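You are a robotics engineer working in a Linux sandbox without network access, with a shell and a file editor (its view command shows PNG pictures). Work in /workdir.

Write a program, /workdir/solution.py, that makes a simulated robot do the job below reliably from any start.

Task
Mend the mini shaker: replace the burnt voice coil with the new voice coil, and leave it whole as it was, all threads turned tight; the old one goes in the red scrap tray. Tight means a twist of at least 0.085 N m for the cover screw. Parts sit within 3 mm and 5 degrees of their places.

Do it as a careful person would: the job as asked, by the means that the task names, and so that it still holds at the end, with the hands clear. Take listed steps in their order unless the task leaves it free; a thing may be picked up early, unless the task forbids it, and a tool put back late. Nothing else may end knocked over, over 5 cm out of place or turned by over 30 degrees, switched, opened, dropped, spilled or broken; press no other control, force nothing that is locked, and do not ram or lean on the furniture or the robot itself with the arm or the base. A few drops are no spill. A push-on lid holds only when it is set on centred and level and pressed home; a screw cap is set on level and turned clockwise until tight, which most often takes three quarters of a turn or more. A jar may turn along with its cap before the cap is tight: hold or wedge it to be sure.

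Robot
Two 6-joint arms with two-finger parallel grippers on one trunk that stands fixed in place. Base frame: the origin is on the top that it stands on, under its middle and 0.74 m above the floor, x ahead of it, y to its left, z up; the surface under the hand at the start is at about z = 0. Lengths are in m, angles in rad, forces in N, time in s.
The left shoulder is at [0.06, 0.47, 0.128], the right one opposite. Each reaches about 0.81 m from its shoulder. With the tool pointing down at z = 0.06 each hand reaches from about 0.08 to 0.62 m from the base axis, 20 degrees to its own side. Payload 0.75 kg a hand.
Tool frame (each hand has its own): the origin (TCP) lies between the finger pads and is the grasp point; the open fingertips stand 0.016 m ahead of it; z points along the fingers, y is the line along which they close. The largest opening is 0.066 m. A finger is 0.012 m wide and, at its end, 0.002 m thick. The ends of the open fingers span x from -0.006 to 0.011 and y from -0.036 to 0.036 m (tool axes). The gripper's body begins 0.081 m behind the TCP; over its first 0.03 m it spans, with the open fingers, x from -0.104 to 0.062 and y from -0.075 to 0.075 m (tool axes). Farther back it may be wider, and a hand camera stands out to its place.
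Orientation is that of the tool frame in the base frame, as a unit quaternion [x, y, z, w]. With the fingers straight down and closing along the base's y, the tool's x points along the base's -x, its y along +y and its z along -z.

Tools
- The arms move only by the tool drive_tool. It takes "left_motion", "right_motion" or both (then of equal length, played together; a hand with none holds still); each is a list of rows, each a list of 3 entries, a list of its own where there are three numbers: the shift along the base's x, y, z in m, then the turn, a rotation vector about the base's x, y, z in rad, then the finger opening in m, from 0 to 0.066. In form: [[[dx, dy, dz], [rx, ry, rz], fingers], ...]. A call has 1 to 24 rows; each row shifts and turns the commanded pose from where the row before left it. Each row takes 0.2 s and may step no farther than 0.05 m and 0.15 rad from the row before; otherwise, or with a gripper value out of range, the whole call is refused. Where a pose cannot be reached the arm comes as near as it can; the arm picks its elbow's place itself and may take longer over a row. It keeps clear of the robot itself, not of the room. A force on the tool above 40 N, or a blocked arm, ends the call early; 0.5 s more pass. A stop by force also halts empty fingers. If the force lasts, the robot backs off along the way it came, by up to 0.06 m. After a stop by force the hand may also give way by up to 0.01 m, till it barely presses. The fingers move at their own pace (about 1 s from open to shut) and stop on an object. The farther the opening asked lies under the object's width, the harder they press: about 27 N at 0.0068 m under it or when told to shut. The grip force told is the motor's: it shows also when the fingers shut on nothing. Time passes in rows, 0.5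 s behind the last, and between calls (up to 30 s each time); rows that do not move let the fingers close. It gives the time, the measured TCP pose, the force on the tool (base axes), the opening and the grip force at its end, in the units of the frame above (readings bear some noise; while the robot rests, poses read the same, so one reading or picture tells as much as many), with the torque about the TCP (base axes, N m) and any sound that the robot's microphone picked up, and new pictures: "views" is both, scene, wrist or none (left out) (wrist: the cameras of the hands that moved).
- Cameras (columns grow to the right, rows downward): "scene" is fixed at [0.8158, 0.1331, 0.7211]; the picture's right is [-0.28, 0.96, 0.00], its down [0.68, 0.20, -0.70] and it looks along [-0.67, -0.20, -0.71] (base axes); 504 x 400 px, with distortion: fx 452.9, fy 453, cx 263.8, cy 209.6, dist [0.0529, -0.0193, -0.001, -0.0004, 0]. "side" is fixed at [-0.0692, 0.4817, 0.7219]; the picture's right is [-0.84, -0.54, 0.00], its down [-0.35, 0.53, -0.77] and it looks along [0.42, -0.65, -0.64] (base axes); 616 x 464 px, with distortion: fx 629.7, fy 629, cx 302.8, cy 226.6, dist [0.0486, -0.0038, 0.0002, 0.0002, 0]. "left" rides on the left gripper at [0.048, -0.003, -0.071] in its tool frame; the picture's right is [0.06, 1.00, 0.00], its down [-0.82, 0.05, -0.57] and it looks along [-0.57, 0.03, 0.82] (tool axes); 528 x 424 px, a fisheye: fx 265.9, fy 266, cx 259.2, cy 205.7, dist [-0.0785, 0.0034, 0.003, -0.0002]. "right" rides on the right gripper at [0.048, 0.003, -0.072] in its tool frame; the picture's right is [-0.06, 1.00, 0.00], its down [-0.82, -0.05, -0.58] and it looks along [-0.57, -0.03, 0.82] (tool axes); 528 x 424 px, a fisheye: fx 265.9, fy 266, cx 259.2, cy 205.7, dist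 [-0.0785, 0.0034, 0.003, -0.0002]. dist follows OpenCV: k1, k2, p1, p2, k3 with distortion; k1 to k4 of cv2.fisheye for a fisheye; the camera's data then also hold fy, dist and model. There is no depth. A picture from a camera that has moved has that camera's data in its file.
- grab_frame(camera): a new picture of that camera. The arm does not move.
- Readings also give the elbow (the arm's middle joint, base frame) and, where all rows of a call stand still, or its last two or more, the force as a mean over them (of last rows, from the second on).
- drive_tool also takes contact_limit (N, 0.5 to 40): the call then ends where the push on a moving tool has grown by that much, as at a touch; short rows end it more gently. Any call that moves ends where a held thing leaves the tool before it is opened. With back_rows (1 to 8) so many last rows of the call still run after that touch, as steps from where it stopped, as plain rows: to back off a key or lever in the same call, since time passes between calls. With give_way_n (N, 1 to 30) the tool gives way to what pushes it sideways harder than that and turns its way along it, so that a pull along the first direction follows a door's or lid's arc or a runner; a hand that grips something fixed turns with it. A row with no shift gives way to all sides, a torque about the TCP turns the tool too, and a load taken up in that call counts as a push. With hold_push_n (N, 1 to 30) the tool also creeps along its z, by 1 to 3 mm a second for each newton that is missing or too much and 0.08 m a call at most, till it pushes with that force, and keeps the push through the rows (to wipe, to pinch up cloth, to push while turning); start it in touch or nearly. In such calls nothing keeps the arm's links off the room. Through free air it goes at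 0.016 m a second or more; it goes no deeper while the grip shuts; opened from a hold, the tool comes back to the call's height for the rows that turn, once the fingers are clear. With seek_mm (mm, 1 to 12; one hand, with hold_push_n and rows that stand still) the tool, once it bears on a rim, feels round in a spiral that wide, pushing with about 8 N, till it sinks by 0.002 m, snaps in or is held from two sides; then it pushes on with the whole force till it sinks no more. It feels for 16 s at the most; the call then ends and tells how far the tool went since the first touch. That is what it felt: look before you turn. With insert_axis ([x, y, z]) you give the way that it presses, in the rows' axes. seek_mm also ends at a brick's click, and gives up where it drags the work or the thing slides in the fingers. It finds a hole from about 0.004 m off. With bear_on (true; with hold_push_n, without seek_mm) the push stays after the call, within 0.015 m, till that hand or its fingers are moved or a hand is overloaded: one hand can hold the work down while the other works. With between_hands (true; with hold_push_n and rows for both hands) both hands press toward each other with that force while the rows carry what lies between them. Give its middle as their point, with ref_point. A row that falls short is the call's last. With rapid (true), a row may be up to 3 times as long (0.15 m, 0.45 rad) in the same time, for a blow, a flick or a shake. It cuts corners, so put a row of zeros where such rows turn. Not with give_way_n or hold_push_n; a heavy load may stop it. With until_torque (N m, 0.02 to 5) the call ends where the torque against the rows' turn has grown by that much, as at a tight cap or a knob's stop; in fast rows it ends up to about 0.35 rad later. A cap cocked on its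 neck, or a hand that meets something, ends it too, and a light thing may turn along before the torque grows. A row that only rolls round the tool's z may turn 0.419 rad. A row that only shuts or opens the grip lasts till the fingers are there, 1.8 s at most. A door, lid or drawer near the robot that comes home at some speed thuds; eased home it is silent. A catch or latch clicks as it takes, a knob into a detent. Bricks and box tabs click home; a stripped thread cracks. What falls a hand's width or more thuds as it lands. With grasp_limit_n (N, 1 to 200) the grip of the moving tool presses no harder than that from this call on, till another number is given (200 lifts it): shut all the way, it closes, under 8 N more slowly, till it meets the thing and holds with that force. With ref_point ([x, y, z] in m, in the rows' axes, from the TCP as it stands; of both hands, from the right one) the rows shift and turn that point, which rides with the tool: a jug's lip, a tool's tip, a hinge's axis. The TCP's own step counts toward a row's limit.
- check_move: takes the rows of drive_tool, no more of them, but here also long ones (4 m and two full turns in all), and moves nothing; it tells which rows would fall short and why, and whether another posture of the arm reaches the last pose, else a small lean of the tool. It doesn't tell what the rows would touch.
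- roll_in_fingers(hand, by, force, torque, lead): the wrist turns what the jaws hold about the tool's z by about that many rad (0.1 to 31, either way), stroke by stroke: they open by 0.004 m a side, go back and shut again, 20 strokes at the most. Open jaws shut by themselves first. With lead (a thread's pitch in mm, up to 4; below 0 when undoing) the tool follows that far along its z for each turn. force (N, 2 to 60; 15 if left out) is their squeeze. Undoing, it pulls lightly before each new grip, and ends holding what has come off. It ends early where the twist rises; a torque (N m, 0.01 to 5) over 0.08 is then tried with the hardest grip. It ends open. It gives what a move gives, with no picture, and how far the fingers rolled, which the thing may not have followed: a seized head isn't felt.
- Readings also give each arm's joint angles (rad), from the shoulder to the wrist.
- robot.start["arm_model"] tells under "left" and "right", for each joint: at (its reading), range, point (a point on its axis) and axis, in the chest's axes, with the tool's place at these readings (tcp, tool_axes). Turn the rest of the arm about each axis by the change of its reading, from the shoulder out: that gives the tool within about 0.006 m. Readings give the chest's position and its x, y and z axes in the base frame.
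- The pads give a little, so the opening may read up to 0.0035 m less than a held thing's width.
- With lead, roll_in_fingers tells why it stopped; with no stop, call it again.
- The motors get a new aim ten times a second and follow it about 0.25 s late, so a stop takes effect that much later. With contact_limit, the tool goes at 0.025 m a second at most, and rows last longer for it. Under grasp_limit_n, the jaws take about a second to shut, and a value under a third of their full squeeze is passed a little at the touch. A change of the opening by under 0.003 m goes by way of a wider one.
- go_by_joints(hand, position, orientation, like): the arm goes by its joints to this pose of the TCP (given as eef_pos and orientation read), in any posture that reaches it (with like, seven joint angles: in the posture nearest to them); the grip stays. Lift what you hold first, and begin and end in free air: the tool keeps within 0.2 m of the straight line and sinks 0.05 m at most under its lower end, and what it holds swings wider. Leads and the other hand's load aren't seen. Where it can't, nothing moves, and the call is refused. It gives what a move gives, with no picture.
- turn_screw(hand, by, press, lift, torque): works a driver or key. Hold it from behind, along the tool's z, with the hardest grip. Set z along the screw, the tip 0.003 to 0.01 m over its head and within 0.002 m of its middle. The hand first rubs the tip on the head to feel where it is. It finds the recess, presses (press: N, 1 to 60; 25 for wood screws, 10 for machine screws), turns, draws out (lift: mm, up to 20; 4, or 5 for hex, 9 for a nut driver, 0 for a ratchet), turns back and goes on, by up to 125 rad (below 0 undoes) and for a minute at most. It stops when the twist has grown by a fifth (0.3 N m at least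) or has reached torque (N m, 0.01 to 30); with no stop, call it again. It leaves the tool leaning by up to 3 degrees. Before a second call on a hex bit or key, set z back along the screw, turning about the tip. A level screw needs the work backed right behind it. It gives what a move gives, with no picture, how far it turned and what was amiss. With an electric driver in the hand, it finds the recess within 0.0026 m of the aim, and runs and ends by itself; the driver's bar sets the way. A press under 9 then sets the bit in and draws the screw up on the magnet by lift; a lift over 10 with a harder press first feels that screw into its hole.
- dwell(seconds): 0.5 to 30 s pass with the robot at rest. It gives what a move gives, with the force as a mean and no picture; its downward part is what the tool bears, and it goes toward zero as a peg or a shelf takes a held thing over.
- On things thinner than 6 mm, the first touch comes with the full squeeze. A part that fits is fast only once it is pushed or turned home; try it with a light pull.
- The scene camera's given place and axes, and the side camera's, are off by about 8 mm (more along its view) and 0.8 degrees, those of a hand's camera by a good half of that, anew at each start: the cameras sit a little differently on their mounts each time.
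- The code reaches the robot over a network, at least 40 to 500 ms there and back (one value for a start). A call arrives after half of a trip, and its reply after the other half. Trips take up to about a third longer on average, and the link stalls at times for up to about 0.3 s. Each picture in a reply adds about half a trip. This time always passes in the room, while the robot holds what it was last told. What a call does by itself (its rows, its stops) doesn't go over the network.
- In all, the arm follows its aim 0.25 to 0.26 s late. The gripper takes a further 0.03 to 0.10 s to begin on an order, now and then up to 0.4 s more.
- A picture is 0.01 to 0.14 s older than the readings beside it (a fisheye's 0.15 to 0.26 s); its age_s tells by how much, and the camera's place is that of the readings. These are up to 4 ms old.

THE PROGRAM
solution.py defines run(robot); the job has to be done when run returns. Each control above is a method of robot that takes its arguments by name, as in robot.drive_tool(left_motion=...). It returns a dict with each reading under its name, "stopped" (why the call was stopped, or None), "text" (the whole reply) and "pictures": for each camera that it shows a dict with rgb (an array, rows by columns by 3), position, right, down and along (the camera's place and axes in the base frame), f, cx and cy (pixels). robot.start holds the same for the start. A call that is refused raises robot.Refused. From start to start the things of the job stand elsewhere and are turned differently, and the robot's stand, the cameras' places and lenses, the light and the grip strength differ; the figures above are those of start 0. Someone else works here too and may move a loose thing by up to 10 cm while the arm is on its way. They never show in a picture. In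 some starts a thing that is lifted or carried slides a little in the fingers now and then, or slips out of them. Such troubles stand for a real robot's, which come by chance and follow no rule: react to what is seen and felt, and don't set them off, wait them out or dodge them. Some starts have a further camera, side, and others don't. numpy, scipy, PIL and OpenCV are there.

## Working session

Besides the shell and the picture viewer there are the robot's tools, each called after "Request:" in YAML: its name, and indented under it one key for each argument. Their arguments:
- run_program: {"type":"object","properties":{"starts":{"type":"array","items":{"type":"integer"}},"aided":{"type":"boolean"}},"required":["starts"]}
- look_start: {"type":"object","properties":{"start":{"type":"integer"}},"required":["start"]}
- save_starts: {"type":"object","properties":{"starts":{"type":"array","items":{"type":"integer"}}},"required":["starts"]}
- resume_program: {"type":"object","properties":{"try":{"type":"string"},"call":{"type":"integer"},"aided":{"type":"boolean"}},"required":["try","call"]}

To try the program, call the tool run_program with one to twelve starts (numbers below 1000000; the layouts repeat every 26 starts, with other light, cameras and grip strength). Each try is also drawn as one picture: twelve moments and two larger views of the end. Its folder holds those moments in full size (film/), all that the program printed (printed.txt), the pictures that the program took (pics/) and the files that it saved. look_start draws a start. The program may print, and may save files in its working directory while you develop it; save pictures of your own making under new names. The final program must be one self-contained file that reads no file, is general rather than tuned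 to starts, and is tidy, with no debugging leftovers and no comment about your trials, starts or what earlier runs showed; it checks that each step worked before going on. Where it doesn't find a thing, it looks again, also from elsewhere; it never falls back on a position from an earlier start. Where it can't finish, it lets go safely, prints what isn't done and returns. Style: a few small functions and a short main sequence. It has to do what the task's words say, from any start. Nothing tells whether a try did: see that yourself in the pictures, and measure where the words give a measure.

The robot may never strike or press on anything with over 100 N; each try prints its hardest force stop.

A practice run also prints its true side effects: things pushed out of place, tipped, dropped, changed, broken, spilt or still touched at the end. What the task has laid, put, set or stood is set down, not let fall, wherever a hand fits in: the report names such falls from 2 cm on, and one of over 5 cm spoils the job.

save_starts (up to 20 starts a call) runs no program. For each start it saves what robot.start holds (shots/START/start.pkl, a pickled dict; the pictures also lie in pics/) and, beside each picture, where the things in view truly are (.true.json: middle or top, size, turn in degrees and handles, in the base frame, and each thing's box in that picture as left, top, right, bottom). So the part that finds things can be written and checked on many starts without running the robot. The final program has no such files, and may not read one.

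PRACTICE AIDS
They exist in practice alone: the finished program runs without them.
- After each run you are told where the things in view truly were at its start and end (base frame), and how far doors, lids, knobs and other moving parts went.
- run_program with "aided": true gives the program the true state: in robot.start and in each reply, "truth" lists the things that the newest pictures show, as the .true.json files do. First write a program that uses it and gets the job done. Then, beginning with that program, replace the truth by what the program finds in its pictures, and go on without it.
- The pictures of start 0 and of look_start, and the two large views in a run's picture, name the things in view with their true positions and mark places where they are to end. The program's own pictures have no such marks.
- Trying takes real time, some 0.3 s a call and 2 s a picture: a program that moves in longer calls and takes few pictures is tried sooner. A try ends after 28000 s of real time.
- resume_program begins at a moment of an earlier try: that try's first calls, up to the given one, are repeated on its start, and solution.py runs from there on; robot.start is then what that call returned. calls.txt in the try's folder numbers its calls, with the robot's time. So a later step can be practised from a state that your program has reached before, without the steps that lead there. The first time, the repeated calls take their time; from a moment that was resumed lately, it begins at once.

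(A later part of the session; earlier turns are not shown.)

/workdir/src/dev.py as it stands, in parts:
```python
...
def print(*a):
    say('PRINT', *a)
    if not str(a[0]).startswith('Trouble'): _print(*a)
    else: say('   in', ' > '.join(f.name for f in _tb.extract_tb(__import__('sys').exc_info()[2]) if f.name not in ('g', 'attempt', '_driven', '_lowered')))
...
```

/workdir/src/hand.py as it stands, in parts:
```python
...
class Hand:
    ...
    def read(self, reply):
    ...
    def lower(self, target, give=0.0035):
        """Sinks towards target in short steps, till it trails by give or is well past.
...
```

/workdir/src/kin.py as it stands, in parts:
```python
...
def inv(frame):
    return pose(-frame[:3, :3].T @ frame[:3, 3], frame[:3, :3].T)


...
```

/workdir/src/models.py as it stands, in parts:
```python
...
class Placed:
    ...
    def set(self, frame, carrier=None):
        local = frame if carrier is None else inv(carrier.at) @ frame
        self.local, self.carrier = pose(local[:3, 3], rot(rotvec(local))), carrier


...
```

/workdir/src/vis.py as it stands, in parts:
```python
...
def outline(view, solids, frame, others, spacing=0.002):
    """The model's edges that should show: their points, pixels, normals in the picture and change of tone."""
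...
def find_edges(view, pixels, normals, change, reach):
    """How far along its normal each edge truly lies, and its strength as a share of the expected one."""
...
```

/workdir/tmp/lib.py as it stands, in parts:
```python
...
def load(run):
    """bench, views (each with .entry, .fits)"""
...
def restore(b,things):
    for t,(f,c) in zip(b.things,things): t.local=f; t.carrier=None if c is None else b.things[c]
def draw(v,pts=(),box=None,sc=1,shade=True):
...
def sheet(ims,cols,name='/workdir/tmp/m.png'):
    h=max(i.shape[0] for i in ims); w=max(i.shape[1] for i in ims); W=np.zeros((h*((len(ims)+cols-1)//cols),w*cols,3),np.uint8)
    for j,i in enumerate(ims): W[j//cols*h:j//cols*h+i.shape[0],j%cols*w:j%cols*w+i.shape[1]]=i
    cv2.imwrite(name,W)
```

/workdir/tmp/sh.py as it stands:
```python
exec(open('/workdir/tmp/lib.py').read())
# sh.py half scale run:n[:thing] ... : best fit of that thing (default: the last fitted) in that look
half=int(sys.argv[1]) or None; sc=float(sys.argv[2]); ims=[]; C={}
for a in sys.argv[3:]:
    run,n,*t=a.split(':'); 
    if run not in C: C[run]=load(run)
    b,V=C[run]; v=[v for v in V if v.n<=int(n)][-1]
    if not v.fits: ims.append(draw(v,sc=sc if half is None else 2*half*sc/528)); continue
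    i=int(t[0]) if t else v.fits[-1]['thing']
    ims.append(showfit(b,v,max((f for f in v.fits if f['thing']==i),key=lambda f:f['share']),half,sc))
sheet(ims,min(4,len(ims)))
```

View /workdir/tmp/m.png

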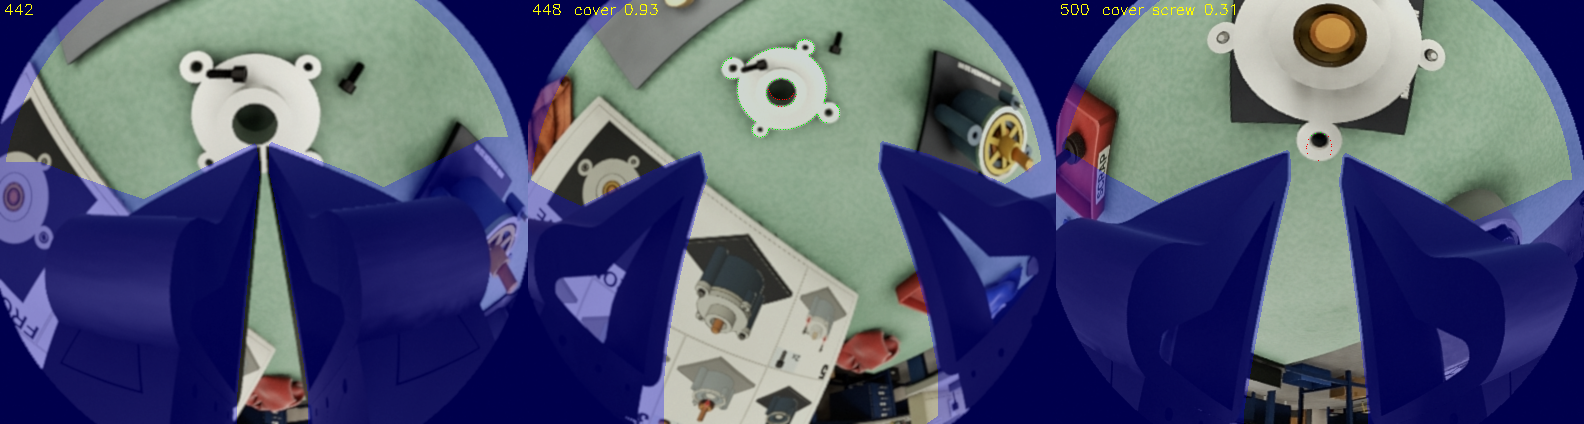

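```bash
cd /workdir && sed -n '/STEP 12/,$p' runs/045_start76/say.txt | grep -v "    tw\|    z \|   in \|recover" | cut -c1-140 | head -44; python3 tmp/sh.py 130 1.5 045_start76:744:0 045_start76:747:0 045_start68:384:4 045_start64:662:6 045_start68:848:6
```

```text
[711 1039] STEP 12 g
[716 1052]   fit hex key 1.00 at [ 344.6 -353.2   54.5] yaw 7 tilt 0.3 moved [-1.1  0.7  0.4  0.2 -0.4  0.2]
[718 1057]   fit hex key 0.54 at [ 344.7 -354.7   53.4] yaw 7 tilt 0.9 moved [ 0.1 -1.5 -1.1 -0.7  0.  -0.2]
[727 1070]   fit hex key 0.67 at [ 344.  -352.5  108.9] yaw 6 tilt 0.2 moved [-1.   0.6  0.9  1.   0.4 -0.4]
[727 1070] pick hex key -> None
[732 1080]   fit hex key 0.68 at [306.3  21.5 151.6] yaw 109 tilt 0.4 moved [ 0.   0.1 -0.3 -0.2  0.3 -0.3]
[732 1080]   fit shaker 0.98 at [300.2  48.   37.8] yaw 103 tilt 0.4 moved [ 4.2  0.5 -0.2  0.3 -0.  -4.8]
[740 1091] lowered from [-0.2  0.7 11.3] miss [ 0.7  1.4  2.1  0.8  0.4 -0.8]
[742 1092]   fit shaker 0.89 at [299.9  48.3  37.8] yaw 103 tilt 0.4 moved [-0.2  0.3  0.   0.  -0.   0.1]
[742 1092] TIP [-1.5 -0.3 -0.2]
[747 1098]   fit hex key 0.70 at [289.4  91.5 133.2] yaw 113 tilt 1.5 moved [-0.9  1.6  0.6  1.6  0.6 -0.1]
[747 1098]   fit shaker 0.00 at [299.9  48.3  37.8] yaw 103 tilt 0.4 moved [-0.  0.  0. -0. -0.  0.]
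[747 1098] PRINT Trouble: the shaker has been moved.
[753 1104]   fit hex key 0.63 at [308.4  21.6 153. ] yaw 108 tilt 0.5 moved [ 0.   0.5 -0.3 -0.  -0.   0.2]
[753 1104]   fit shaker 0.98 at [300.3  48.1  38.2] yaw 103 tilt 0.5 moved [ 0.3 -0.2  0.4  0.1 -0.2  0. ]
[762 1117] lowered from [-3.6 -0.4 12.9] miss [ 2.   1.5  1.8  0.6  0.1 -0.5]
[764 1118]   fit shaker 0.93 at [300.2  47.8  38.2] yaw 103 tilt 0.5 moved [-0.1 -0.3  0.  -0.   0.  -0. ]
[764 1118] TIP [-3.9 -0.3  0. ]
[769 1124]   fit hex key 0.69 at [292.2  89.3 135.2] yaw 112 tilt 0.9 moved [-0.7  1.  -0.5  1.2  0.7 -0.2]
[769 1124]   fit shaker 0.00 at [300.2  47.8  38.2] yaw 103 tilt 0.5 moved [ 0.  0.  0. -0.  0. -0.]
[769 1124] PRINT Trouble: the shaker has been moved.
[775 1130]   fit hex key 0.52 at [310.5  21.2 152.1] yaw 107 tilt 0.3 moved [ 0.2  0.   0.2  0.2  0.2 -0.7]
[775 1130]   fit shaker 0.98 at [300.1  48.3  38.3] yaw 103 tilt 0.3 moved [-0.1  0.4  0.1 -0.2  0.  -0.1]
[784 1142] lowered from [-0.2 -0.1 11.2] miss [ 0.7  2.1  1.3  1.1  0.4 -0.8]
[786 1143]   fit shaker 0.91 at [299.7  48.1  38.3] yaw 103 tilt 0.3 moved [-0.4 -0.2 -0.  -0.   0.   0.1]
[786 1143] TIP [-3.3 -0.2  0.4]
[791 1150]   fit hex key 0.81 at [289.2  90.6 130.4] yaw 112 tilt 1.7 moved [-0.8  1.3 -0.1  1.5  0.8 -0. ]
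[791 1150]   fit shaker 0.00 at [299.7  48.1  38.3] yaw 103 tilt 0.3 moved [-0.  0.  0. -0. -0.  0.]
[791 1150] PRINT Trouble: the shaker has been moved.
[797 1156]   fit hex key 0.58 at [310.2  22.2 151.7] yaw 108 tilt 0.3 moved [ 0.2 -0.4 -0.2 -0.  -0.4  0.4]
[797 1156]   fit shaker 0.94 at [300.4  48.5  38.6] yaw 103 tilt 0.4 moved [ 0.7  0.4  0.3  0.1 -0.2  0.2]
[807 1170] lowered from [-1.5 -0.7 13.6] miss [ 1.   1.9  1.3  0.7  0.1 -0.3]
[809 1170]   fit shaker 0.90 at [300.6  49.6  38.7] yaw 103 tilt 0.4 moved [ 0.2  1.1  0.1  0.   0.  -0.2]
[809 1170] TIP [-1.3 -0.4 -1.3]
[814 1177]   fit hex key 0.75 at [289.6  90.1 132.3] yaw 112 tilt 1.3 moved [-0.6  1.   1.3  0.6  0.6 -0. ]
[814 1177]   fit shaker 1.00 at [300.3  47.7  38.7] yaw 103 tilt 0.4 moved [-0.3 -1.9 -0.  -0.  -0.   0.3]
[818 1182] lowered from [ 0.1 -0.1  5. ] miss [ 0.6 -0.3  4.6  0.7 -0.4  0. ]
[829 1196] lowered from [-0.2 -0.2  4.2] miss [ 0.5  0.6 -1.   0.2  0.2  0. ]
[849 1230] SWING [-0.8  0. ] from [ 0.2  0.9 -0.9] to [-0.3  0.5 -3.8] 
[856 1244]   fit hex key 0.58 at [309.5  19.7 152.2] yaw 108 tilt 0.5 moved [ 0.5 -0.2  0.1  0.3 -0.7  0.3]
[856 1244]   fit shaker 1.00 at [299.8  48.1  38.4] yaw 103 tilt 0.2 moved [-0.5  0.4 -0.3 -0.2  0.2 -0.3]
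[863 1254] lowered from [0.8 1.7 8.1] miss [ 1.1  1.5  1.5  0.8  0.4 -0.7]
[865 1255]   fit shaker 0.92 at [300.2  48.3  38.4] yaw 103 tilt 0.2 moved [ 0.4  0.2  0.   0.  -0.   0.1]
[865 1255] TIP [-2.3  0.2 -2. ]
```

View /workdir/tmp/m.png

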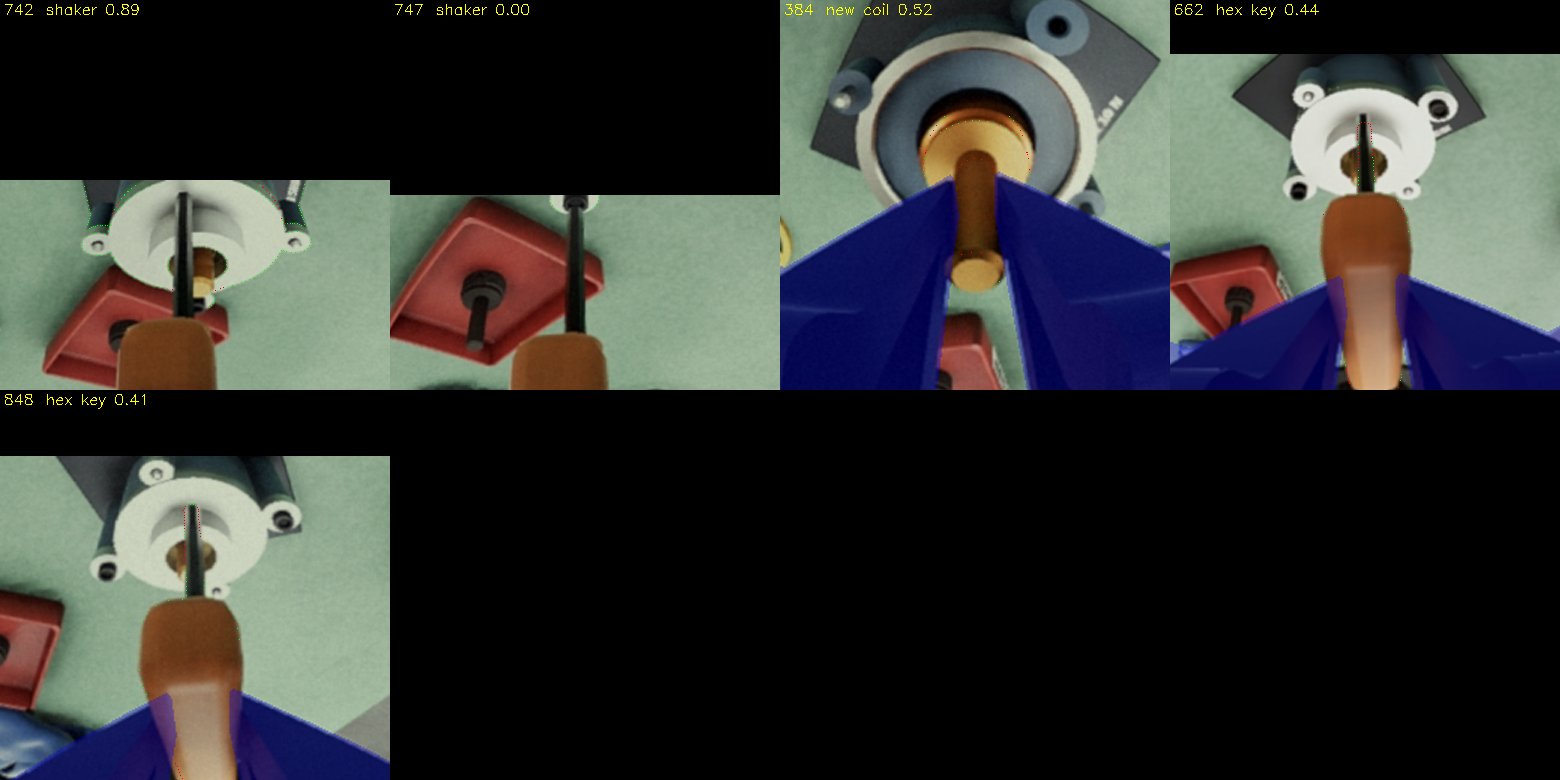

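```bash
cd /workdir && sed -n '/^class Bar/,$p' src/vis.py; cat > tmp/k1.py <<'EOF'
exec(open('/workdir/tmp/lib.py').read())
ims=[]
for run,n in (('045_start64',662),('045_start68',848),('045_start76',775),('045_start75',None)):
    b,V=load(run)
    v=[v for v in V if (v.n==n if n else any(f['thing']==6 and f['axes'] for f in v.fits))][0 if n else 4]
    f=[f for f in v.fits if f['thing']==6][0]; restore(b,f['things']); t=b.key; t.set(f['after']); cam=inv(v.frame)
    others=[(o.solids,cam@o.at) for o in b.things if o.at is not None and o is not t]
    P,px,N,ch=outline(v,t.solids,cam@t.at,others); off,st=find_edges(v,px,N,ch,2); ok=(st>.25)&(abs(off)<.8)
    print(run,v.n,f['share'],len(px),ok.mean())
    ims.append(draw(v,[(px[ok],(0,255,0)),(px[~ok],(0,0,255))],(215,0,315,260),3.5))
sheet(ims,4)
EOF
python3 tmp/k1.py
```

```text
class Bar:
    """A box of a model with rounded edges, all of one tone."""

    def __init__(self, height, halves, radius, tone):
        self.middle, self.core, self.radius, self.tones = UP * height, np.array(halves) - radius, radius, (tone,)
        ball = unit(np.random.default_rng(0).normal(size=(1500, 3)))
        self.skin = self.middle + self.core * np.sign(ball) + radius * ball

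    def hit(self, eye, rays):
        near = self.middle
        for _ in range(20):
            reach = ((near - eye) * rays).sum(1)
            passing = eye + rays * reach[:, None]
            near = np.clip(passing, self.middle - self.core, self.middle + self.core)
        inside = self.radius ** 2 - ((passing - near) ** 2).sum(1)
        return np.where((inside > 0) & (reach > 0), reach - np.sqrt(np.abs(inside)), np.inf), np.zeros(len(rays), int)

    def edges(self, eye, spacing):
        seen = Rotation.align_vectors([UP], [self.middle - eye])[0].apply(self.skin - eye)
        loop = self.skin[ConvexHull(seen[:, :2] / seen[:, 2:]).vertices]
        loop = np.vstack([loop, loop[0]])
        run = np.r_[0, np.cumsum(np.linalg.norm(np.diff(loop, axis=0), axis=1))]
        stops = np.linspace(0, run[-1], 80, endpoint=False)
        along = lambda ahead: np.array([np.interp(stops + ahead, run, column) for column in loop.T]).T
        return along(0), unit(along(0.0004) - along(-0.0004))


def trace(scene, rays):
    """For rays from the camera into a scene of (solids, pose in the camera's axes): the depth, tone and owner met."""
    depth, owner = np.full(len(rays), np.inf), np.full(len(rays), -1)
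    tone = np.tile(MAT, (len(rays), 1))
    for index, (solids, frame) in enumerate(scene):
        eye, local = inv(frame)[:3, 3], rays @ frame[:3, :3]
        for solid in solids:
            reach, face = solid.hit(eye, local)
            nearer = reach < depth
            depth[nearer], owner[nearer] = reach[nearer], index
            tone[nearer] = np.array(solid.tones, float)[face[nearer]]
    return depth, tone, owner


def outline(view, solids, frame, others, spacing=0.002):
    """The model's edges that should show: their points, pixels, normals in the picture and change of tone."""
    parts = [solid.edges(inv(frame)[:3, 3], spacing) for solid in solids]
    points, along = (np.vstack(column) for column in zip(*parts))
    seen = apply(frame, points)
    pixels = view.pixels(seen)
    normals = unit(view.pixels(apply(frame, points + 1e-4 * along)) - pixels)[:, ::-1] * [1, -1]
    scene = [(solids, frame)] + list(others)
    depth = trace(scene, unit(seen))[0]
    keep = (depth > np.linalg.norm(seen, axis=1) - 0.0008) & view.shows(pixels + 3 * normals) & view.shows(pixels - 3 * normals)
    index = np.flatnonzero(keep)
    probes = pixels[index] + np.array([-2.2, -0.3, 0.3, 2.2])[:, None, None] * normals[index]
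    tones = trace(scene, view.rays(probes.reshape(-1, 2)))[1].reshape(4, -1, 3)
    near, across, far = np.linalg.norm(np.diff(tones, axis=0) @ CONTRAST.T, axis=2)
    good = (near + far < 0.25 * across) & (across > 0.2)
    return points[index[good]], pixels[index[good]], normals[index[good]], (tones[2] - tones[1])[good]


def find_edges(view, pixels, normals, change, reach):
    """How far along its normal each edge truly lies, and its strength as a share of the expected one."""
    steps = np.arange(-reach - 2, reach + 2.01, 0.5)
    where = pixels[:, None] + steps[None, :, None] * normals[:, None]
    change = change @ CONTRAST.T
    profile = np.einsum("nsc,nc->ns", view.sample(where) @ CONTRAST.T, change / (change ** 2).sum(1, keepdims=True))
    slope = ndimage.gaussian_filter1d(profile, 1.4, axis=1, order=1, mode="nearest") * 7
    slope[~view.shows(where)] = 0
    peak = 4 + (np.minimum(slope, 0.9 + 0.1 * slope) * np.exp(-0.35 * (steps / reach) ** 2))[:, 4:-4].argmax(1)
    rows = np.arange(len(peak))
    for _ in range(2):
        peak = np.clip(peak + slope[rows[:, None], peak[:, None] + [-1, 0, 1]].argmax(1) - 1, 1, len(steps) - 2)
    before, at, after = (slope[rows, peak + k] for k in (-1, 0, 1))
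    shift = np.clip(0.5 * (before - after) / np.minimum(before - 2 * at + after, -1e-9), -1, 1)
    return steps[peak] + 0.5 * shift, at


def fit_pose(view, solids, frame, spread, centre, riders, others):
    """Fits a model, whose pose in the camera's axes is about frame, to the picture's edges.

    spread tells how far the pose may be off, along and about the axes of centre, a frame within the model.
    The riders move with it and the others stand still; both may hide parts of it. Gives the pose and the share of the expected edges that were found there.
    """
    step = np.zeros(6)
    placed = lambda step: frame @ centre @ pose(step[:3], rot(step[3:])) @ inv(centre)
    prior = np.diag(1 / np.square(spread))
    widest = np.clip(2 * max(spread[:3]) * view.focal[0] / np.linalg.norm((frame @ centre)[:3, 3]), 4, 16)
    for reach in np.r_[np.geomspace(widest, 2, 3 + int(widest > 8)), 2]:
        scene = others + [(shape, placed(step) @ local) for shape, local in riders]
        points, pixels, normals, change = outline(view, solids, placed(step), scene)
        if len(points) < 12:
            return frame, 0.0
        offset, strength = find_edges(view, pixels, normals, change, reach)
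        misfit = lambda step: ((view.pixels(apply(placed(step), points)) - pixels) * normals).sum(1) - offset
        slopes = np.array([(misfit(step + 1e-6 * axis) + offset) / 1e-6 for axis in np.eye(6)]).T
        slopes = np.c_[slopes, -change.mean(1)]
        begin, bloom = step.copy(), 0.0
        for width in np.array([3, 2, 1.4, 1, 1]) * max(0.4, reach / 6):
            residual = slopes @ np.r_[step - begin, bloom] - offset
            weight = (strength > 0.25) / (1 + (residual / width) ** 2) / (2 * width) ** 2
            normal = slopes.T @ (slopes * weight[:, None]) + np.diag(np.r_[np.diag(prior), 1 / 0.3 ** 2])
            pull = slopes.T @ (weight * residual) + np.r_[prior @ step, (bloom - 0.3) / 0.3 ** 2]
            update = np.linalg.solve(normal, pull)
            step, bloom = step - update[:6], bloom - update[6]
    return placed(step), np.mean((strength > 0.25) & (np.abs(residual) < 0.8))
045_start64 662 0.43820224719101125 90 0.4444444444444444
045_start68 848 0.40540540540540543 72 0.4583333333333333
045_start76 775 0.5189873417721519 74 0.5405405405405406
045_start75 713 0.7777777777777778 88 0.7840909090909091
```

View /workdir/tmp/m.png

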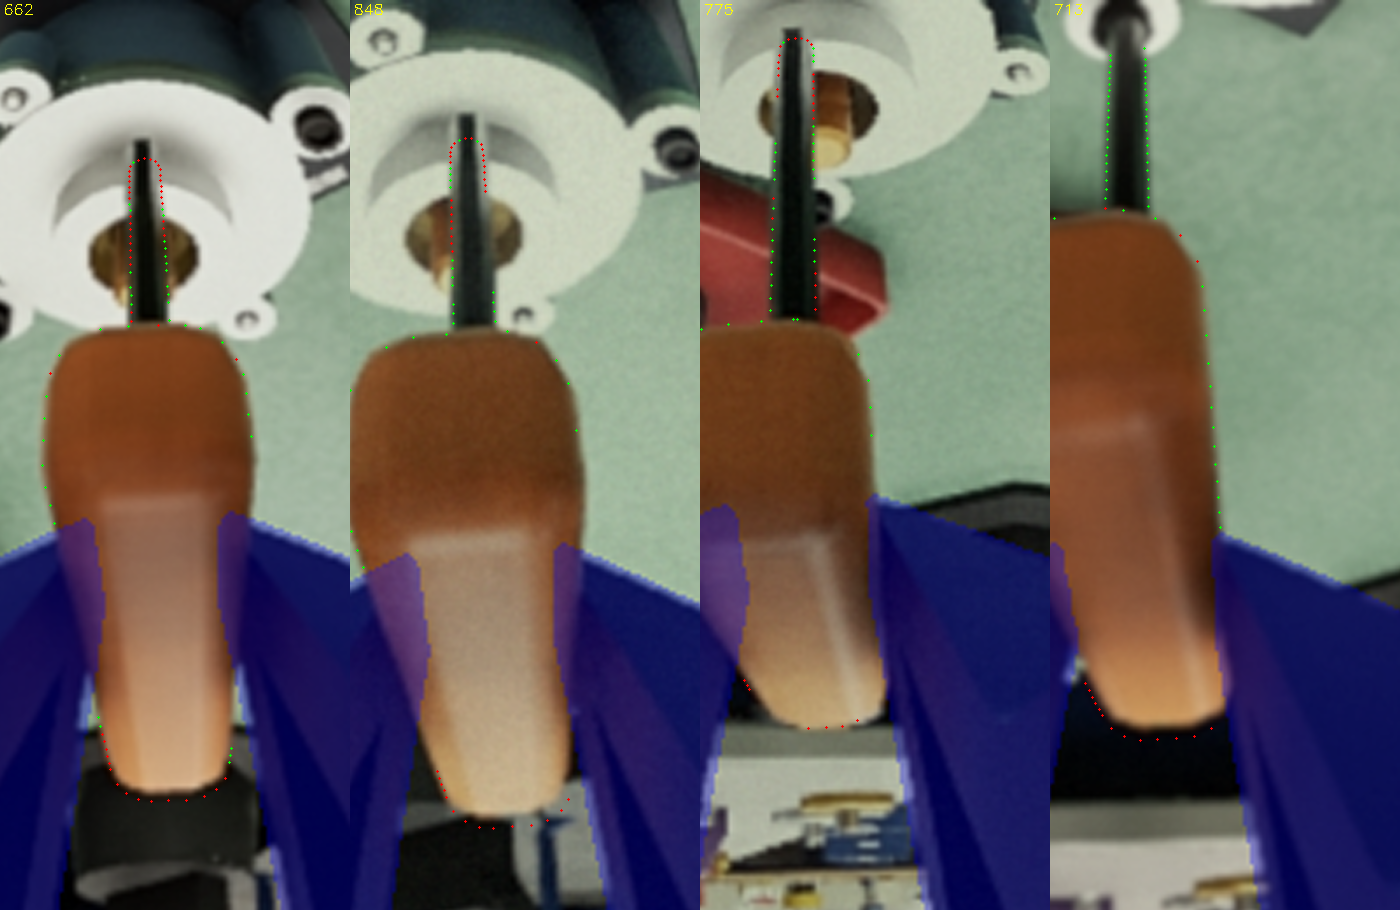

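```bash
cd /workdir && sed -n '/STEP 12/,/STEP 14/p' runs/045_start75/say.txt | grep -v "    tw\|    z \|   in \|recover" | sed 's/lowered from/L/; s/ yaw.*moved/ mv/' | awk '/ L /{printf " L%s", $0; next} {print "\n" $0}' | sed 's/L\[[0-9]* [0-9]*\] L//g; s/\[ */[/g; s/  */ /g' | grep -v '^$' | cut -c1-700 | head -50
```

```text
[682 1029] STEP 12 g
[686 1038] fit hex key 0.97 at [344.4 -440. 54.3] mv [0. -0. -1. -0.1 -0.8 0.2]
[689 1045] fit hex key 0.91 at [345.5 -439.9 54.2] mv [1.1 0.1 -0.1 -0.3 -0.1 -0. ]
[697 1056] fit hex key 0.63 at [344.4 -438.6 106.4] mv [-3.9 1.3 -4.7 0.3 2.3 -0.1]
[697 1056] pick hex key -> None
[702 1068] fit hex key 0.61 at [333.9 -3.2 153.7] mv [-0.3 1.1 -3.2 0.8 0.3 -0.1]
[702 1068] fit shaker 0.97 at [326.8 20.6 37.3] mv [1.7 -0.4 -0.9 -0.3 -0.6 0.2]
 [-0.9 -1.7 5.2] miss [0.1 -0.9 3.8 -0.4 1.1 -0.8]
[708 1075] fit shaker 0.86 at [326.1 20.5 37.3] mv [-0.7 -0.1 -0. -0. 0. -0.2]
[708 1075] TIP [1. -0.4 -1.9]
[713 1081] fit hex key 0.78 at [337.2 63.2 130. ] mv [-0.8 1.8 1.2 1.1 0.6 -0. ]
[713 1081] fit shaker 1.00 at [325.8 20.7 37.3] mv [-0.2 0.2 0. 0. -0. -0.3]
 [-0.7 -0.1 3.5] miss [-0.9 0.3 1.2 -0. 0.3 -0.5] [-0.5 -0.8 4.6] miss [0.2 0.1 0.8 0. 0.6 -0.3] [-0.2 -0.9 2.6] miss [-0.4 -1. 1. 0.1 0.3 -0.2] [-0.9 -1.6 1.5] miss [-0.9 -0.7 1. -0.2 0.5 -0.4] [-0.7 -1.5 4.3] miss [0.8 -0.7 5.4 0.6 -0.5 -0.1] [-0.2 -0.1 4.9] miss [0.5 0.7 0.2 0.3 -0.3 -0.1] [-0.5 -0.4 4.4] miss [-0.4 0.2 1.3 0.2 -0.3 0.1] [-0.1 -0.2 4.5] miss [1.4 0.7 1. 0.2 0.1 -0.2] [-0.3 -0.5 2.8] miss [-0.1 0.1 1. 0. 0.4 -0.5] [-0.4 -0.7 3.5] miss [0.1 -0.3 1. 0.2 0.5 -0.3]
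[834 1252] SWING [-0.8 0. ] from [-2.2 0.6 1. ] to [-3. 0.6 1.9] 
[841 1265] fit hex key 0.60 at [330.3 -5.7 150.7] mv [-1.1 1.9 1.2 2.2 1.2 -0.1]
[841 1265] fit shaker 0.93 at [326. 20.6 37.4] mv [0.1 -0.2 0.2 0.1 0.3 0.1]
 [-1.7 0.7 9.5] miss [-1.1 2.1 4.2 -0.5 1. -0.6]
[848 1273] fit shaker 0.82 at [326.1 20.9 37.4] mv [0.1 0.3 0. 0. -0. 0.1]
[848 1273] TIP None
[854 1286] fit hex key 0.88 at [323.9 -426.8 107.6] mv [-3.1 2.2 -2.3 2.9 3.9 -0.2]
[854 1286] fit key's holder 0.94 at [346.1 -438.3 21. ] mv [1.5 2. 1.8 -0.1 0.1 -0. ]
 [-0.3 -0.2 34.8] miss [-1.2 -0.6 29.5 0.3 -0.8 -0.1]
[868 1304] fit hex key 0.93 at [346.1 -438.8 85.4] mv [0.8 -0.4 -0.2 -0.2 -0.5 0. ]
 [0.2 -0.8 32.1] miss [-0.5 -1.9 28.1 0.7 -1. -1. ]
[882 1320] fit hex key 0.94 at [346.6 -439.5 84.9] mv [0.2 -0.1 -0.1 -0.1 -0.2 0. ]
 [-0.7 0.2 34.1] miss [-0.6 -1.2 28.7 0.5 -0.9 -0.4]
[897 1338] fit hex key 0.85 at [346.7 -438.9 84.9] mv [0. -0. 0. -0. -0. -0.]
 [-0.2 0.1 32.1] miss [1.5 -0.7 -1.5 0. -0.7 -0.3]
[919 1367] fit hex key 0.87 at [347.6 -438.1 54.6] mv [-1.2 -0.1 -0.1 -0.1 1.4 0.2]
[919 1367] sink hex key -> None
[922 1371] fit hex key 0.92 at [346.4 -439.5 54.5] mv [-1.3 -1.4 -0. -0.1 -0.5 0. ]
[922 1371] sits hex key -> True
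[925 1378] fit hex key 0.99 at [345.7 -439. 54.3] mv [-0.7 0.5 -0.2 0.4 -0.7 0. ]
[928 1384] fit hex key 0.94 at [347. -438.7 54.3] mv [1.3 0.3 0. -0.2 0.2 -0. ]
[937 1397] fit hex key 0.92 at [345.5 -436.7 106.1] mv [-1.2 0.8 0.5 0.9 0.5 -0.5]
[937 1397] pick hex key -> None
[942 1409] fit hex key 0.61 at [334.5 -0.5 147.2] mv [-1. 3.8 -4.4 2.9 0.5 0.3]
[942 1409] fit shaker 0.94 at [326. 20.5 37.4] mv [-0. -0.4 -0. -0.1 -0.1 0.1]
 [0.8 0.2 8.5] miss [1.7 2.3 2. 0.8 0.4 -0.8]
[951 1420] fit shaker 0.90 at [326.1 21. 37.4] mv [0.1 0.5 0. 0. -0. -0. ]
[951 1420] TIP [-0.8 -0. -0.2]
[956 1426] fit hex key 0.76 at [336.2 60.4 127.6] mv [-0.3 0.3 0.6 0.7 0.6 -0.2]
[956 1426] fit shaker 0.98 at [326. 20.4 37.4] mv [-0.1 -0.5 0. 0. -0. 0.1]
 [-0.3 -0.7 4.4] miss [-0.8 -0.3 3.1 0.7 -0.1 0.2] [0.2 -0. 4.7] miss [-0.2 -1. 4.5 0.6 -0.1 -0.1] [-0. -0.6 4.8] miss [0.7 0. -0.2 0.3 0.1 -0. ] [-0.1 -0.5 3.8] miss [0.5 0.8 0.8 0.3 0.2 -0.5] [0.3 -0.2 6.1] miss [0.7 1.9 0.8 0.2 0.3 -0. ] [-0.3 -0.1 4.4] miss [0.2 0.3 -0.5 -0. 0.4 -0.4]
[1018 1512] SWING [-0.24 1. ] from [0.4 -0.3 -0.5] to [1.3 -0.3 -1.8] 
[1020 1515] tighten cover screw -> None
[1020 1515] KEPT 13 1020
[1020 1515] STEP 13 g
[1024 1522] fit hex key 0.45 at [333.4 -7.4 149.8] mv [-0.2 1.3 -0.5 1.4 0.1 0.4]
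[1024 1522] fit shaker 0.82 at [326.5 20.3 37.4] mv [0.5 -0.1 -0. 0. -0.1 -0.1]
```

```bash
cd /workdir && cat > tmp/lo.py <<'EOF'
import pickle,sys,glob,numpy as np
# per lower(): z steps
for run in sys.argv[1:]:
    L=[e for e in pickle.load(open(f'/workdir/runs/{run}/log.pkl','rb')) if 'who' in e]; print(run)
    cur=None; prev=None
    for e in L:
        if 'lower' in e['who']:
            if cur is None: cur=[prev]
            cur.append(e)
        elif cur:
            if 'sink' not in cur[1]['who'] and 'set_down' not in cur[1]['who']:
                z=np.array([c['at'][2,3] for c in cur])*1e3
                print(' ',cur[1]['N'],cur[1]['who'][1][:4] if cur[1]['who'][0]=='lower' else cur[1]['who'][2][:4],'dz',' '.join('%.1f'%d for d in np.diff(z)),'| sl2',' '.join('%d'%(1e3*c['slack'][1]) for c in cur), '| Fz',' '.join('%d'%c['reply']['right_contact_force'][2] for c in cur))
            cur=None
        prev=e
EOF
python3 tmp/lo.py 045_start75 | head -32; python3 tmp/lo.py 045_start66 045_start76 | head -26
```

```text
045_start75
  704 feel dz -1.3 -0.0 -0.0 | sl2 6 7 10 12 | Fz 2 0 0 0
  721 tigh dz -0.9 -1.5 -0.0 | sl2 1 16 16 17 | Fz -2 0 -3 0
  731 tigh dz -2.4 -1.1 -0.1 -0.1 | sl2 0 16 20 17 19 | Fz 0 2 2 -1 3
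  742 tigh dz -1.6 -0.0 -0.0 | sl2 0 13 14 18 | Fz 1 -1 -1 0
  752 tigh dz -0.4 -0.1 | sl2 13 11 14 | Fz -4 -5 0
  761 tigh dz -0.1 1.1 | sl2 -6 12 15 | Fz -2 0 1
  769 tigh dz 0.1 -2.2 -0.7 -1.9 | sl2 0 12 10 11 14 | Fz 3 -5 -2 1 -1
  780 tigh dz 0.8 -2.7 -1.2 0.0 | sl2 0 14 15 17 20 | Fz -2 0 -2 3 2
  790 tigh dz -2.6 -0.4 -0.5 0.0 | sl2 0 8 12 15 18 | Fz -2 -4 2 5 4
  801 tigh dz -1.2 0.0 -0.5 | sl2 13 14 17 16 | Fz -1 1 0 -2
  811 tigh dz -0.6 -2.0 0.0 -0.0 | sl2 12 16 15 18 21 | Fz -5 3 0 -1 2
  843 feel dz -4.3 -1.1 0.2 -0.1 | sl2 15 10 15 17 19 | Fz 3 -3 3 0 6
  944 feel dz -1.4 -2.9 -2.1 -0.2 0.1 -0.0 | sl2 1 2 0 -2 -6 -2 -1 | Fz 2 0 -3 -3 6 10 7
  959 tigh dz 0.8 -1.9 -0.1 | sl2 0 13 17 20 | Fz -5 1 3 0
  967 tigh dz -0.3 0.1 | sl2 0 12 16 | Fz 0 -3 -4
  975 tigh dz -0.4 -3.3 0.0 -1.3 | sl2 0 16 13 16 18 | Fz 2 -2 -2 2 0
  982 tigh dz -1.3 -1.8 0.0 0.0 | sl2 0 17 18 20 21 | Fz 0 2 4 -1 -2
  993 tigh dz -3.3 -1.5 -0.4 -0.0 | sl2 0 5 7 9 12 | Fz -1 -5 2 4 -1
  1002 tigh dz -2.2 -1.3 -0.6 -0.7 | sl2 0 18 21 23 22 | Fz 2 3 1 -1 3
  1026 feel dz -1.3 -0.1 -1.9 -2.6 -0.0 -0.0 | sl2 10 13 15 16 14 18 21 | Fz 3 0 2 0 0 3 2
  1046 tigh dz 0.4 -1.8 -0.2 | sl2 0 14 14 17 | Fz -5 -1 -4 0
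  1052 tigh dz -0.1 -0.3 | sl2 0 14 17 | Fz -2 -1 3
  1055 tigh dz 0.0 -2.1 -1.0 -0.1 | sl2 0 14 13 15 18 | Fz -3 0 -1 3 4
  1062 tigh dz -0.3 -1.7 -0.4 | sl2 0 14 15 17 | Fz 0 0 0 0
  1071 tigh dz -0.7 -0.3 -0.2 | sl2 0 14 16 20 | Fz -2 0 2 0
  1079 tigh dz -0.7 -1.3 -1.1 -0.0 | sl2 0 15 15 16 19 | Fz 0 0 1 0 2
  1087 tigh dz -1.8 -0.1 -0.5 | sl2 0 11 15 16 | Fz 0 0 0 1
  1097 tigh dz -0.5 -1.5 -0.0 | sl2 9 13 14 16 | Fz -3 2 0 2
  1107 tigh dz -0.3 -0.6 0.0 | sl2 0 14 16 18 | Fz 0 1 0 1
  1117 tigh dz -1.7 -0.0 -0.2 | sl2 0 12 14 17 | Fz -2 -3 0 3
  1139 feel dz -2.8 -1.2 -0.5 -1.3 -0.1 | sl2 11 6 7 9 10 13 | Fz 4 -4 -4 0 0 5
045_start66
  619 feel dz -0.5 -0.1 0.1 | sl2 0 4 7 8 | Fz -1 -1 0 1
  634 tigh dz -5.1 0.3 -0.2 | sl2 0 10 16 18 | Fz -4 -4 5 5
  644 tigh dz -3.3 -2.4 -0.5 -0.1 | sl2 0 10 11 14 11 | Fz -1 -1 -2 3 4
  655 tigh dz -4.0 -2.7 0.6 | sl2 0 12 15 -13 | Fz -4 1 2 0
  686 feel dz -1.6 0.0 -0.1 -0.1 | sl2 16 16 19 21 23 | Fz 4 1 3 1 6
  704 tigh dz -1.2 -0.9 -0.0 | sl2 16 15 18 21 | Fz -4 1 2 7
  714 tigh dz -1.3 -4.4 -1.2 -0.4 | sl2 15 14 10 15 15 | Fz -3 3 -3 -1 10
  734 feel dz -3.1 -1.5 -1.4 -0.8 -0.1 -0.2 | sl2 11 7 11 11 -7 15 17 | Fz 5 1 -1 3 2 5 8
  749 tigh dz -0.3 -2.2 -1.7 0.0 | sl2 0 17 15 15 17 | Fz -4 3 0 1 0
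045_start76
  734 feel dz -3.3 -1.6 -2.0 -2.1 -0.0 -0.2 0.0 | sl2 6 3 6 6 -6 -2 10 11 | Fz 4 -1 2 2 3 5 6 10
  755 feel dz -1.7 -2.9 -1.5 -0.3 -2.0 -1.6 -0.8 -0.2 | sl2 21 16 13 14 18 15 13 14 15 | Fz 3 0 -1 1 1 1 3 2 4
  777 feel dz -0.1 -3.4 -0.1 -3.1 -2.7 -0.3 -0.0 -0.1 | sl2 15 17 13 16 15 -13 16 17 20 | Fz 3 1 -2 0 -2 -2 6 7 11
  799 feel dz 0.1 -2.5 -1.6 -2.9 -2.5 -1.9 -1.1 0.2 -0.0 | sl2 18 17 15 14 11 -12 12 11 11 15 | Fz 0 0 -2 0 0 0 1 4 7 4
  817 tigh dz -0.0 -0.4 | sl2 0 15 18 | Fz 0 0 0
  826 tigh dz -0.5 -3.3 -0.5 -0.8 | sl2 0 15 12 15 18 | Fz -1 0 -1 3 0
  858 feel dz -2.4 -1.2 -2.4 -0.1 -0.2 -0.4 | sl2 9 11 13 10 14 -10 17 | Fz 3 0 0 -2 2 3 10
  878 tigh dz -0.0 -2.3 -4.6 0.3 -1.1 | sl2 11 16 15 11 -16 -13 | Fz -2 0 3 0 2 2
  911 feel dz -1.7 -1.3 -2.1 -0.0 0.0 | sl2 14 13 13 13 17 20 | Fz 3 0 1 2 5 2
  930 feel dz -1.0 -2.5 -4.7 -0.9 -0.2 -0.1 | sl2 18 15 16 12 11 10 15 | Fz 0 1 4 0 3 4 4
  950 feel dz -3.9 -2.4 0.0 -0.1 -0.2 | sl2 15 10 11 -13 15 16 | Fz 1 -2 0 1 7 7
  969 feel dz -3.4 -2.4 -2.7 -3.0 -1.5 -1.8 -0.5 -0.1 -0.2 | sl2 19 10 11 12 8 -14 -11 16 17 19 | Fz 3 0 0 -1 2 1 0 6 7 8
  992 feel dz -0.1 -2.5 -1.7 -1.6 -0.1 -0.1 | sl2 3 11 7 7 7 10 13 | Fz 3 0 -2 -2 0 1 2
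  1012 tigh dz 0.9 -0.7 | sl2 12 15 18 | Fz -3 0 -2
  1017 tigh dz 0.3 -0.4 | sl2 0 15 18 | Fz -4 0 -3
```

```bash
cd /workdir && cat > tmp/lo2.py <<'EOF'
import pickle,sys,glob,numpy as np
free=[];cont=[];stall=[]
for d in sorted(glob.glob('/workdir/runs/04[45]_start*')):
    L=[e for e in pickle.load(open(d+'/log.pkl','rb')) if 'who' in e]
    cur=None; prev=None; fr=[]
    for e in L:
        if 'lower' in e['who']:
            if cur is None: cur=[prev]
            cur.append(e)
        elif cur:
            z=np.array([c['at'][2,3] for c in cur])*1e3; F=np.array([c['reply'][c['side']+'_contact_force'][2] for c in cur])
            for i in range(1,len(z)):
                if z[i]-z[-1]>2.0:
                    free.append(F[i]); fr.append(F[i])
                    if z[i-1]-z[i]<.5: stall.append(F[i])
            if z[0]-z[-1]>4 and len(z)>3:
                cont.append((F[-1],F[-2],z[-2]-z[-1],z[-3]-z[-1]))
            cur=None
        prev=e
    print(d[-7:],'free mean %.1f sd %.1f max %.1f n %d'%(np.mean(fr),np.std(fr),np.max(fr),len(fr)),end=' ; ')
P=[1,10,50,90,99]
print('\nfree',np.percentile(free,P).round(1),len(free),'stalled free',np.percentile(stall,P).round(1),len(stall))
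c=np.array(cont); print('last',np.percentile(c[:,0],P).round(1),len(c)); s=c[:,3]<.7; print('last, 2 still steps',np.percentile(c[s,0],P).round(1),s.sum())
EOF
python3 tmp/lo2.py
```

```text
start30 free mean 0.9 sd 2.2 max 5.3 n 27 ; start47 free mean 1.1 sd 1.6 max 4.3 n 26 ; start54 free mean 1.1 sd 1.8 max 3.9 n 23 ; start56 free mean 1.1 sd 2.4 max 5.9 n 76 ; start60 free mean 0.4 sd 1.8 max 3.1 n 26 ; start62 free mean 0.5 sd 1.5 max 3.3 n 24 ; start64 free mean 0.8 sd 2.0 max 4.8 n 65 ; start65 free mean 0.9 sd 2.1 max 3.9 n 53 ; start66 free mean 1.3 sd 2.3 max 4.6 n 52 ; start67 free mean 1.1 sd 1.9 max 4.4 n 52 ; start68 free mean 1.2 sd 2.1 max 4.5 n 67 ; start69 free mean 0.9 sd 2.1 max 4.0 n 50 ; start70 free mean 0.7 sd 1.8 max 3.6 n 58 ; start71 free mean 1.3 sd 2.0 max 4.4 n 52 ; start72 free mean 0.9 sd 1.9 max 4.8 n 58 ; start74 free mean 0.4 sd 2.0 max 3.9 n 28 ; start75 free mean 0.5 sd 2.3 max 5.1 n 82 ; start76 free mean 0.7 sd 2.1 max 5.0 n 93 ; 
free [-3.8 -2.   0.9  3.6  5.2] 912 stalled free [-3.  -1.5  0.8  3.   3.7] 74
last [-1.3  0.9  5.6 11.4 13.4] 200
last, 2 still steps [-0.9  2.6  7.4 12.2 13.4] 107
```

```bash
cd /workdir && sed -n '/^\[865 /,$p' runs/045_start76/say.txt | grep -v "    tw\|   in \|recover" | sed 's/lowered from/L/; s/ yaw.*moved/ mv/' | awk '/ L /{printf " L%s", $0; next} {print "\n" $0}' | sed 's/L\[[0-9]* [0-9]*\] L//g; s/\[ */[/g; s/  */ /g' | grep -v '^$' | grep -v "fit shaker" | cut -c1-330 | head -48; grep -A2 "SWING" runs/045_start76/say.txt | grep " z " | head -1
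```

```text
[865 1255] TIP [-2.3 0.2 -2. ]
[870 1261] fit hex key 0.73 at [288.3 88.4 129.3] mv [-0.6 0.9 1.7 0.6 0.6 -0. ]
 [1. 0.1 6.3] miss [0.7 0.4 -1.5 0.4 -0.1 0.1]
[902 1312] SWING [-0.8 0. ] from [1. 1.1 -1.5] to [1.3 0.7 -7.1] 
 z -1.5 -0.9 -1.0 1.2 0.5 0.0 0.4 0.8 1.0 1.6 -0.4 -0.8 -2.6 -3.9 -4.1 -4.6 -4.7 -4.8 -4.9 -6.1 -7.1
[909 1326] fit hex key 0.59 at [309.1 21.2 153. ] mv [0.1 -0.2 0.5 0.7 -0.4 0.6]
 [-0.3 -0.7 7.2] miss [0.4 0.1 2.1 -0.1 0.6 -0.2]
[917 1335] TIP [-4.1 0.2 -0.2]
[922 1342] fit hex key 0.72 at [290.4 91.6 130.3] mv [-0.7 1.5 -0. 1.4 1.1 -0.7]
[922 1342] PRINT Trouble: the shaker has been moved.
[928 1348] fit hex key 0.62 at [308.8 20.9 151.6] mv [0.1 0.5 0.4 1.1 -0.6 0.9]
 [1. -1.7 11.3] miss [1.7 1.4 1.8 0.6 0.4 -0.6]
[937 1358] TIP [-4.9 0.7 0. ]
[942 1365] fit hex key 0.69 at [290.6 91. 129.4] mv [-0.8 1.9 -0.5 1.3 1.2 -0.8]
[942 1365] PRINT Trouble: the shaker has been moved.
[948 1371] fit hex key 0.57 at [310.6 20.3 153.9] mv [0.4 -0.5 0.4 0.3 -0.6 0.4]
 [0.4 -0.7 8.6] miss [2.6 1.2 2.1 0.7 0.3 -0.8]
[956 1380] TIP [-3.4 0.4 -0.3]
[961 1387] fit hex key 0.74 at [289.9 89.2 129.1] mv [-0.7 1.5 0.1 1.2 1.1 -0.6]
[961 1387] PRINT Trouble: the shaker has been moved.
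[967 1393] fit hex key 0.54 at [310. 20.3 151.4] mv [0.3 0.1 0.1 0.4 -0.6 0.4]
 [-0.2 0.3 16.6] miss [1. 1.1 0.9 0.8 0.3 -0.6]
[979 1408] TIP [-3.9 0.4 0.8]
[984 1414] fit hex key 0.80 at [291.2 89.8 134.9] mv [-0.4 0.8 -0.2 1.9 1.1 -0.6]
[984 1414] PRINT Trouble: the shaker has been moved.
[990 1421] fit hex key 0.59 at [311.3 22.5 154.5] mv [-0.1 0.9 -0.5 0.3 -0.1 0.3]
 [2.3 1.7 7.9] miss [3.2 4. 1.9 -0.5 0.6 -0.4]
[999 1430] TIP [-0.3 -0.4 -3.9]
[1004 1436] fit hex key 0.67 at [289.3 87.9 129.9] mv [-0.4 0.6 3.6 -0. 0.4 -0. ]
 [-0.6 -0.5 5. ] miss [-0.3 0.1 5.2 0.4 -0.2 -0. ] [0.2 -0.4 3.6] miss [0.6 -0.3 3.5 0.3 -0.4 -0.1] [-0.4 -0.9 2.3] miss [-0.2 -1.3 -1.2 -0.2 0. 0.1]
[1048 1500] SWING [-0.8 0. ] from [-0.2 -2.4 -1.2] to [-0.3 -2.2 -5.3] 
 z -1.2 -2.5 -3.9 -4.0 -4.1 -4.2 -4.2 -4.2 -4.1 -4.6 -4.6 -4.6 -4.8 -4.8 -4.9 -5.1 -5.4 -5.4 -5.4 -5.4 -5.3
[1055 1515] fit hex key 0.63 at [309.9 18.9 152.4] mv [0.4 -0.7 0.3 0. -0.3 -0.1]
 [-1.6 1.8 12.6] miss [0.7 1.4 1.9 0.6 0.4 -0.4]
[1066 1528] TIP [-3.1 0.1 -0.2]
[1071 1534] fit hex key 0.75 at [290.2 91.8 129.6] mv [-0.7 1.4 0.1 1.4 0.8 -0. ]
[1071 1534] PRINT Trouble: the shaker has been moved.
[1071 1534] STEP 13 withdraw
[1076 1545] fit hex key 0.72 at [318.6 -354.5 112. ] mv [-3. -0.2 0.5 -0.2 -0.2 -0.2]
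[1076 1545] fit key's holder 1.00 at [344. -354.4 19.5] mv [-0.7 -1.1 0. -0. -0. -0. ]
 [-0.5 0.7 34.2] miss [0. 1.1 -0.2 0. -0.4 0.2]
[1104 1582] fit hex key 0.67 at [344.1 -353.1 57.5] mv [-1.7 -0.4 2.2 -0.3 1.3 0.2]
 [1.2 0.2 6.6] miss [2. 0.4 1.8 -0.6 0.3 0. ]
[1119 1599] fit hex key 0.71 at [344.6 -354.4 56.8] mv [-1. 0. 0.5 -0.2 0.4 -0.1]
[1119 1599] sink hex key -> None
[1122 1603] fit hex key 0.38 at [347.1 -353.4 55.2] mv [2.6 1. -1.6 -0.8 -0.9 0.2]
[1122 1603] PRINT Trouble: the hex key doesn't sit right.
[1129 1614] KEPT 14 1129
    z  -0.9 0.7 -0.9 0.8 1.3 0.8 0.5 1.9 2.5 1.4 1.4 0.7 -0.8 -0.9 -1.0 -1.8 -1.9 -2.8 -3.2 -3.5 -3.8
```

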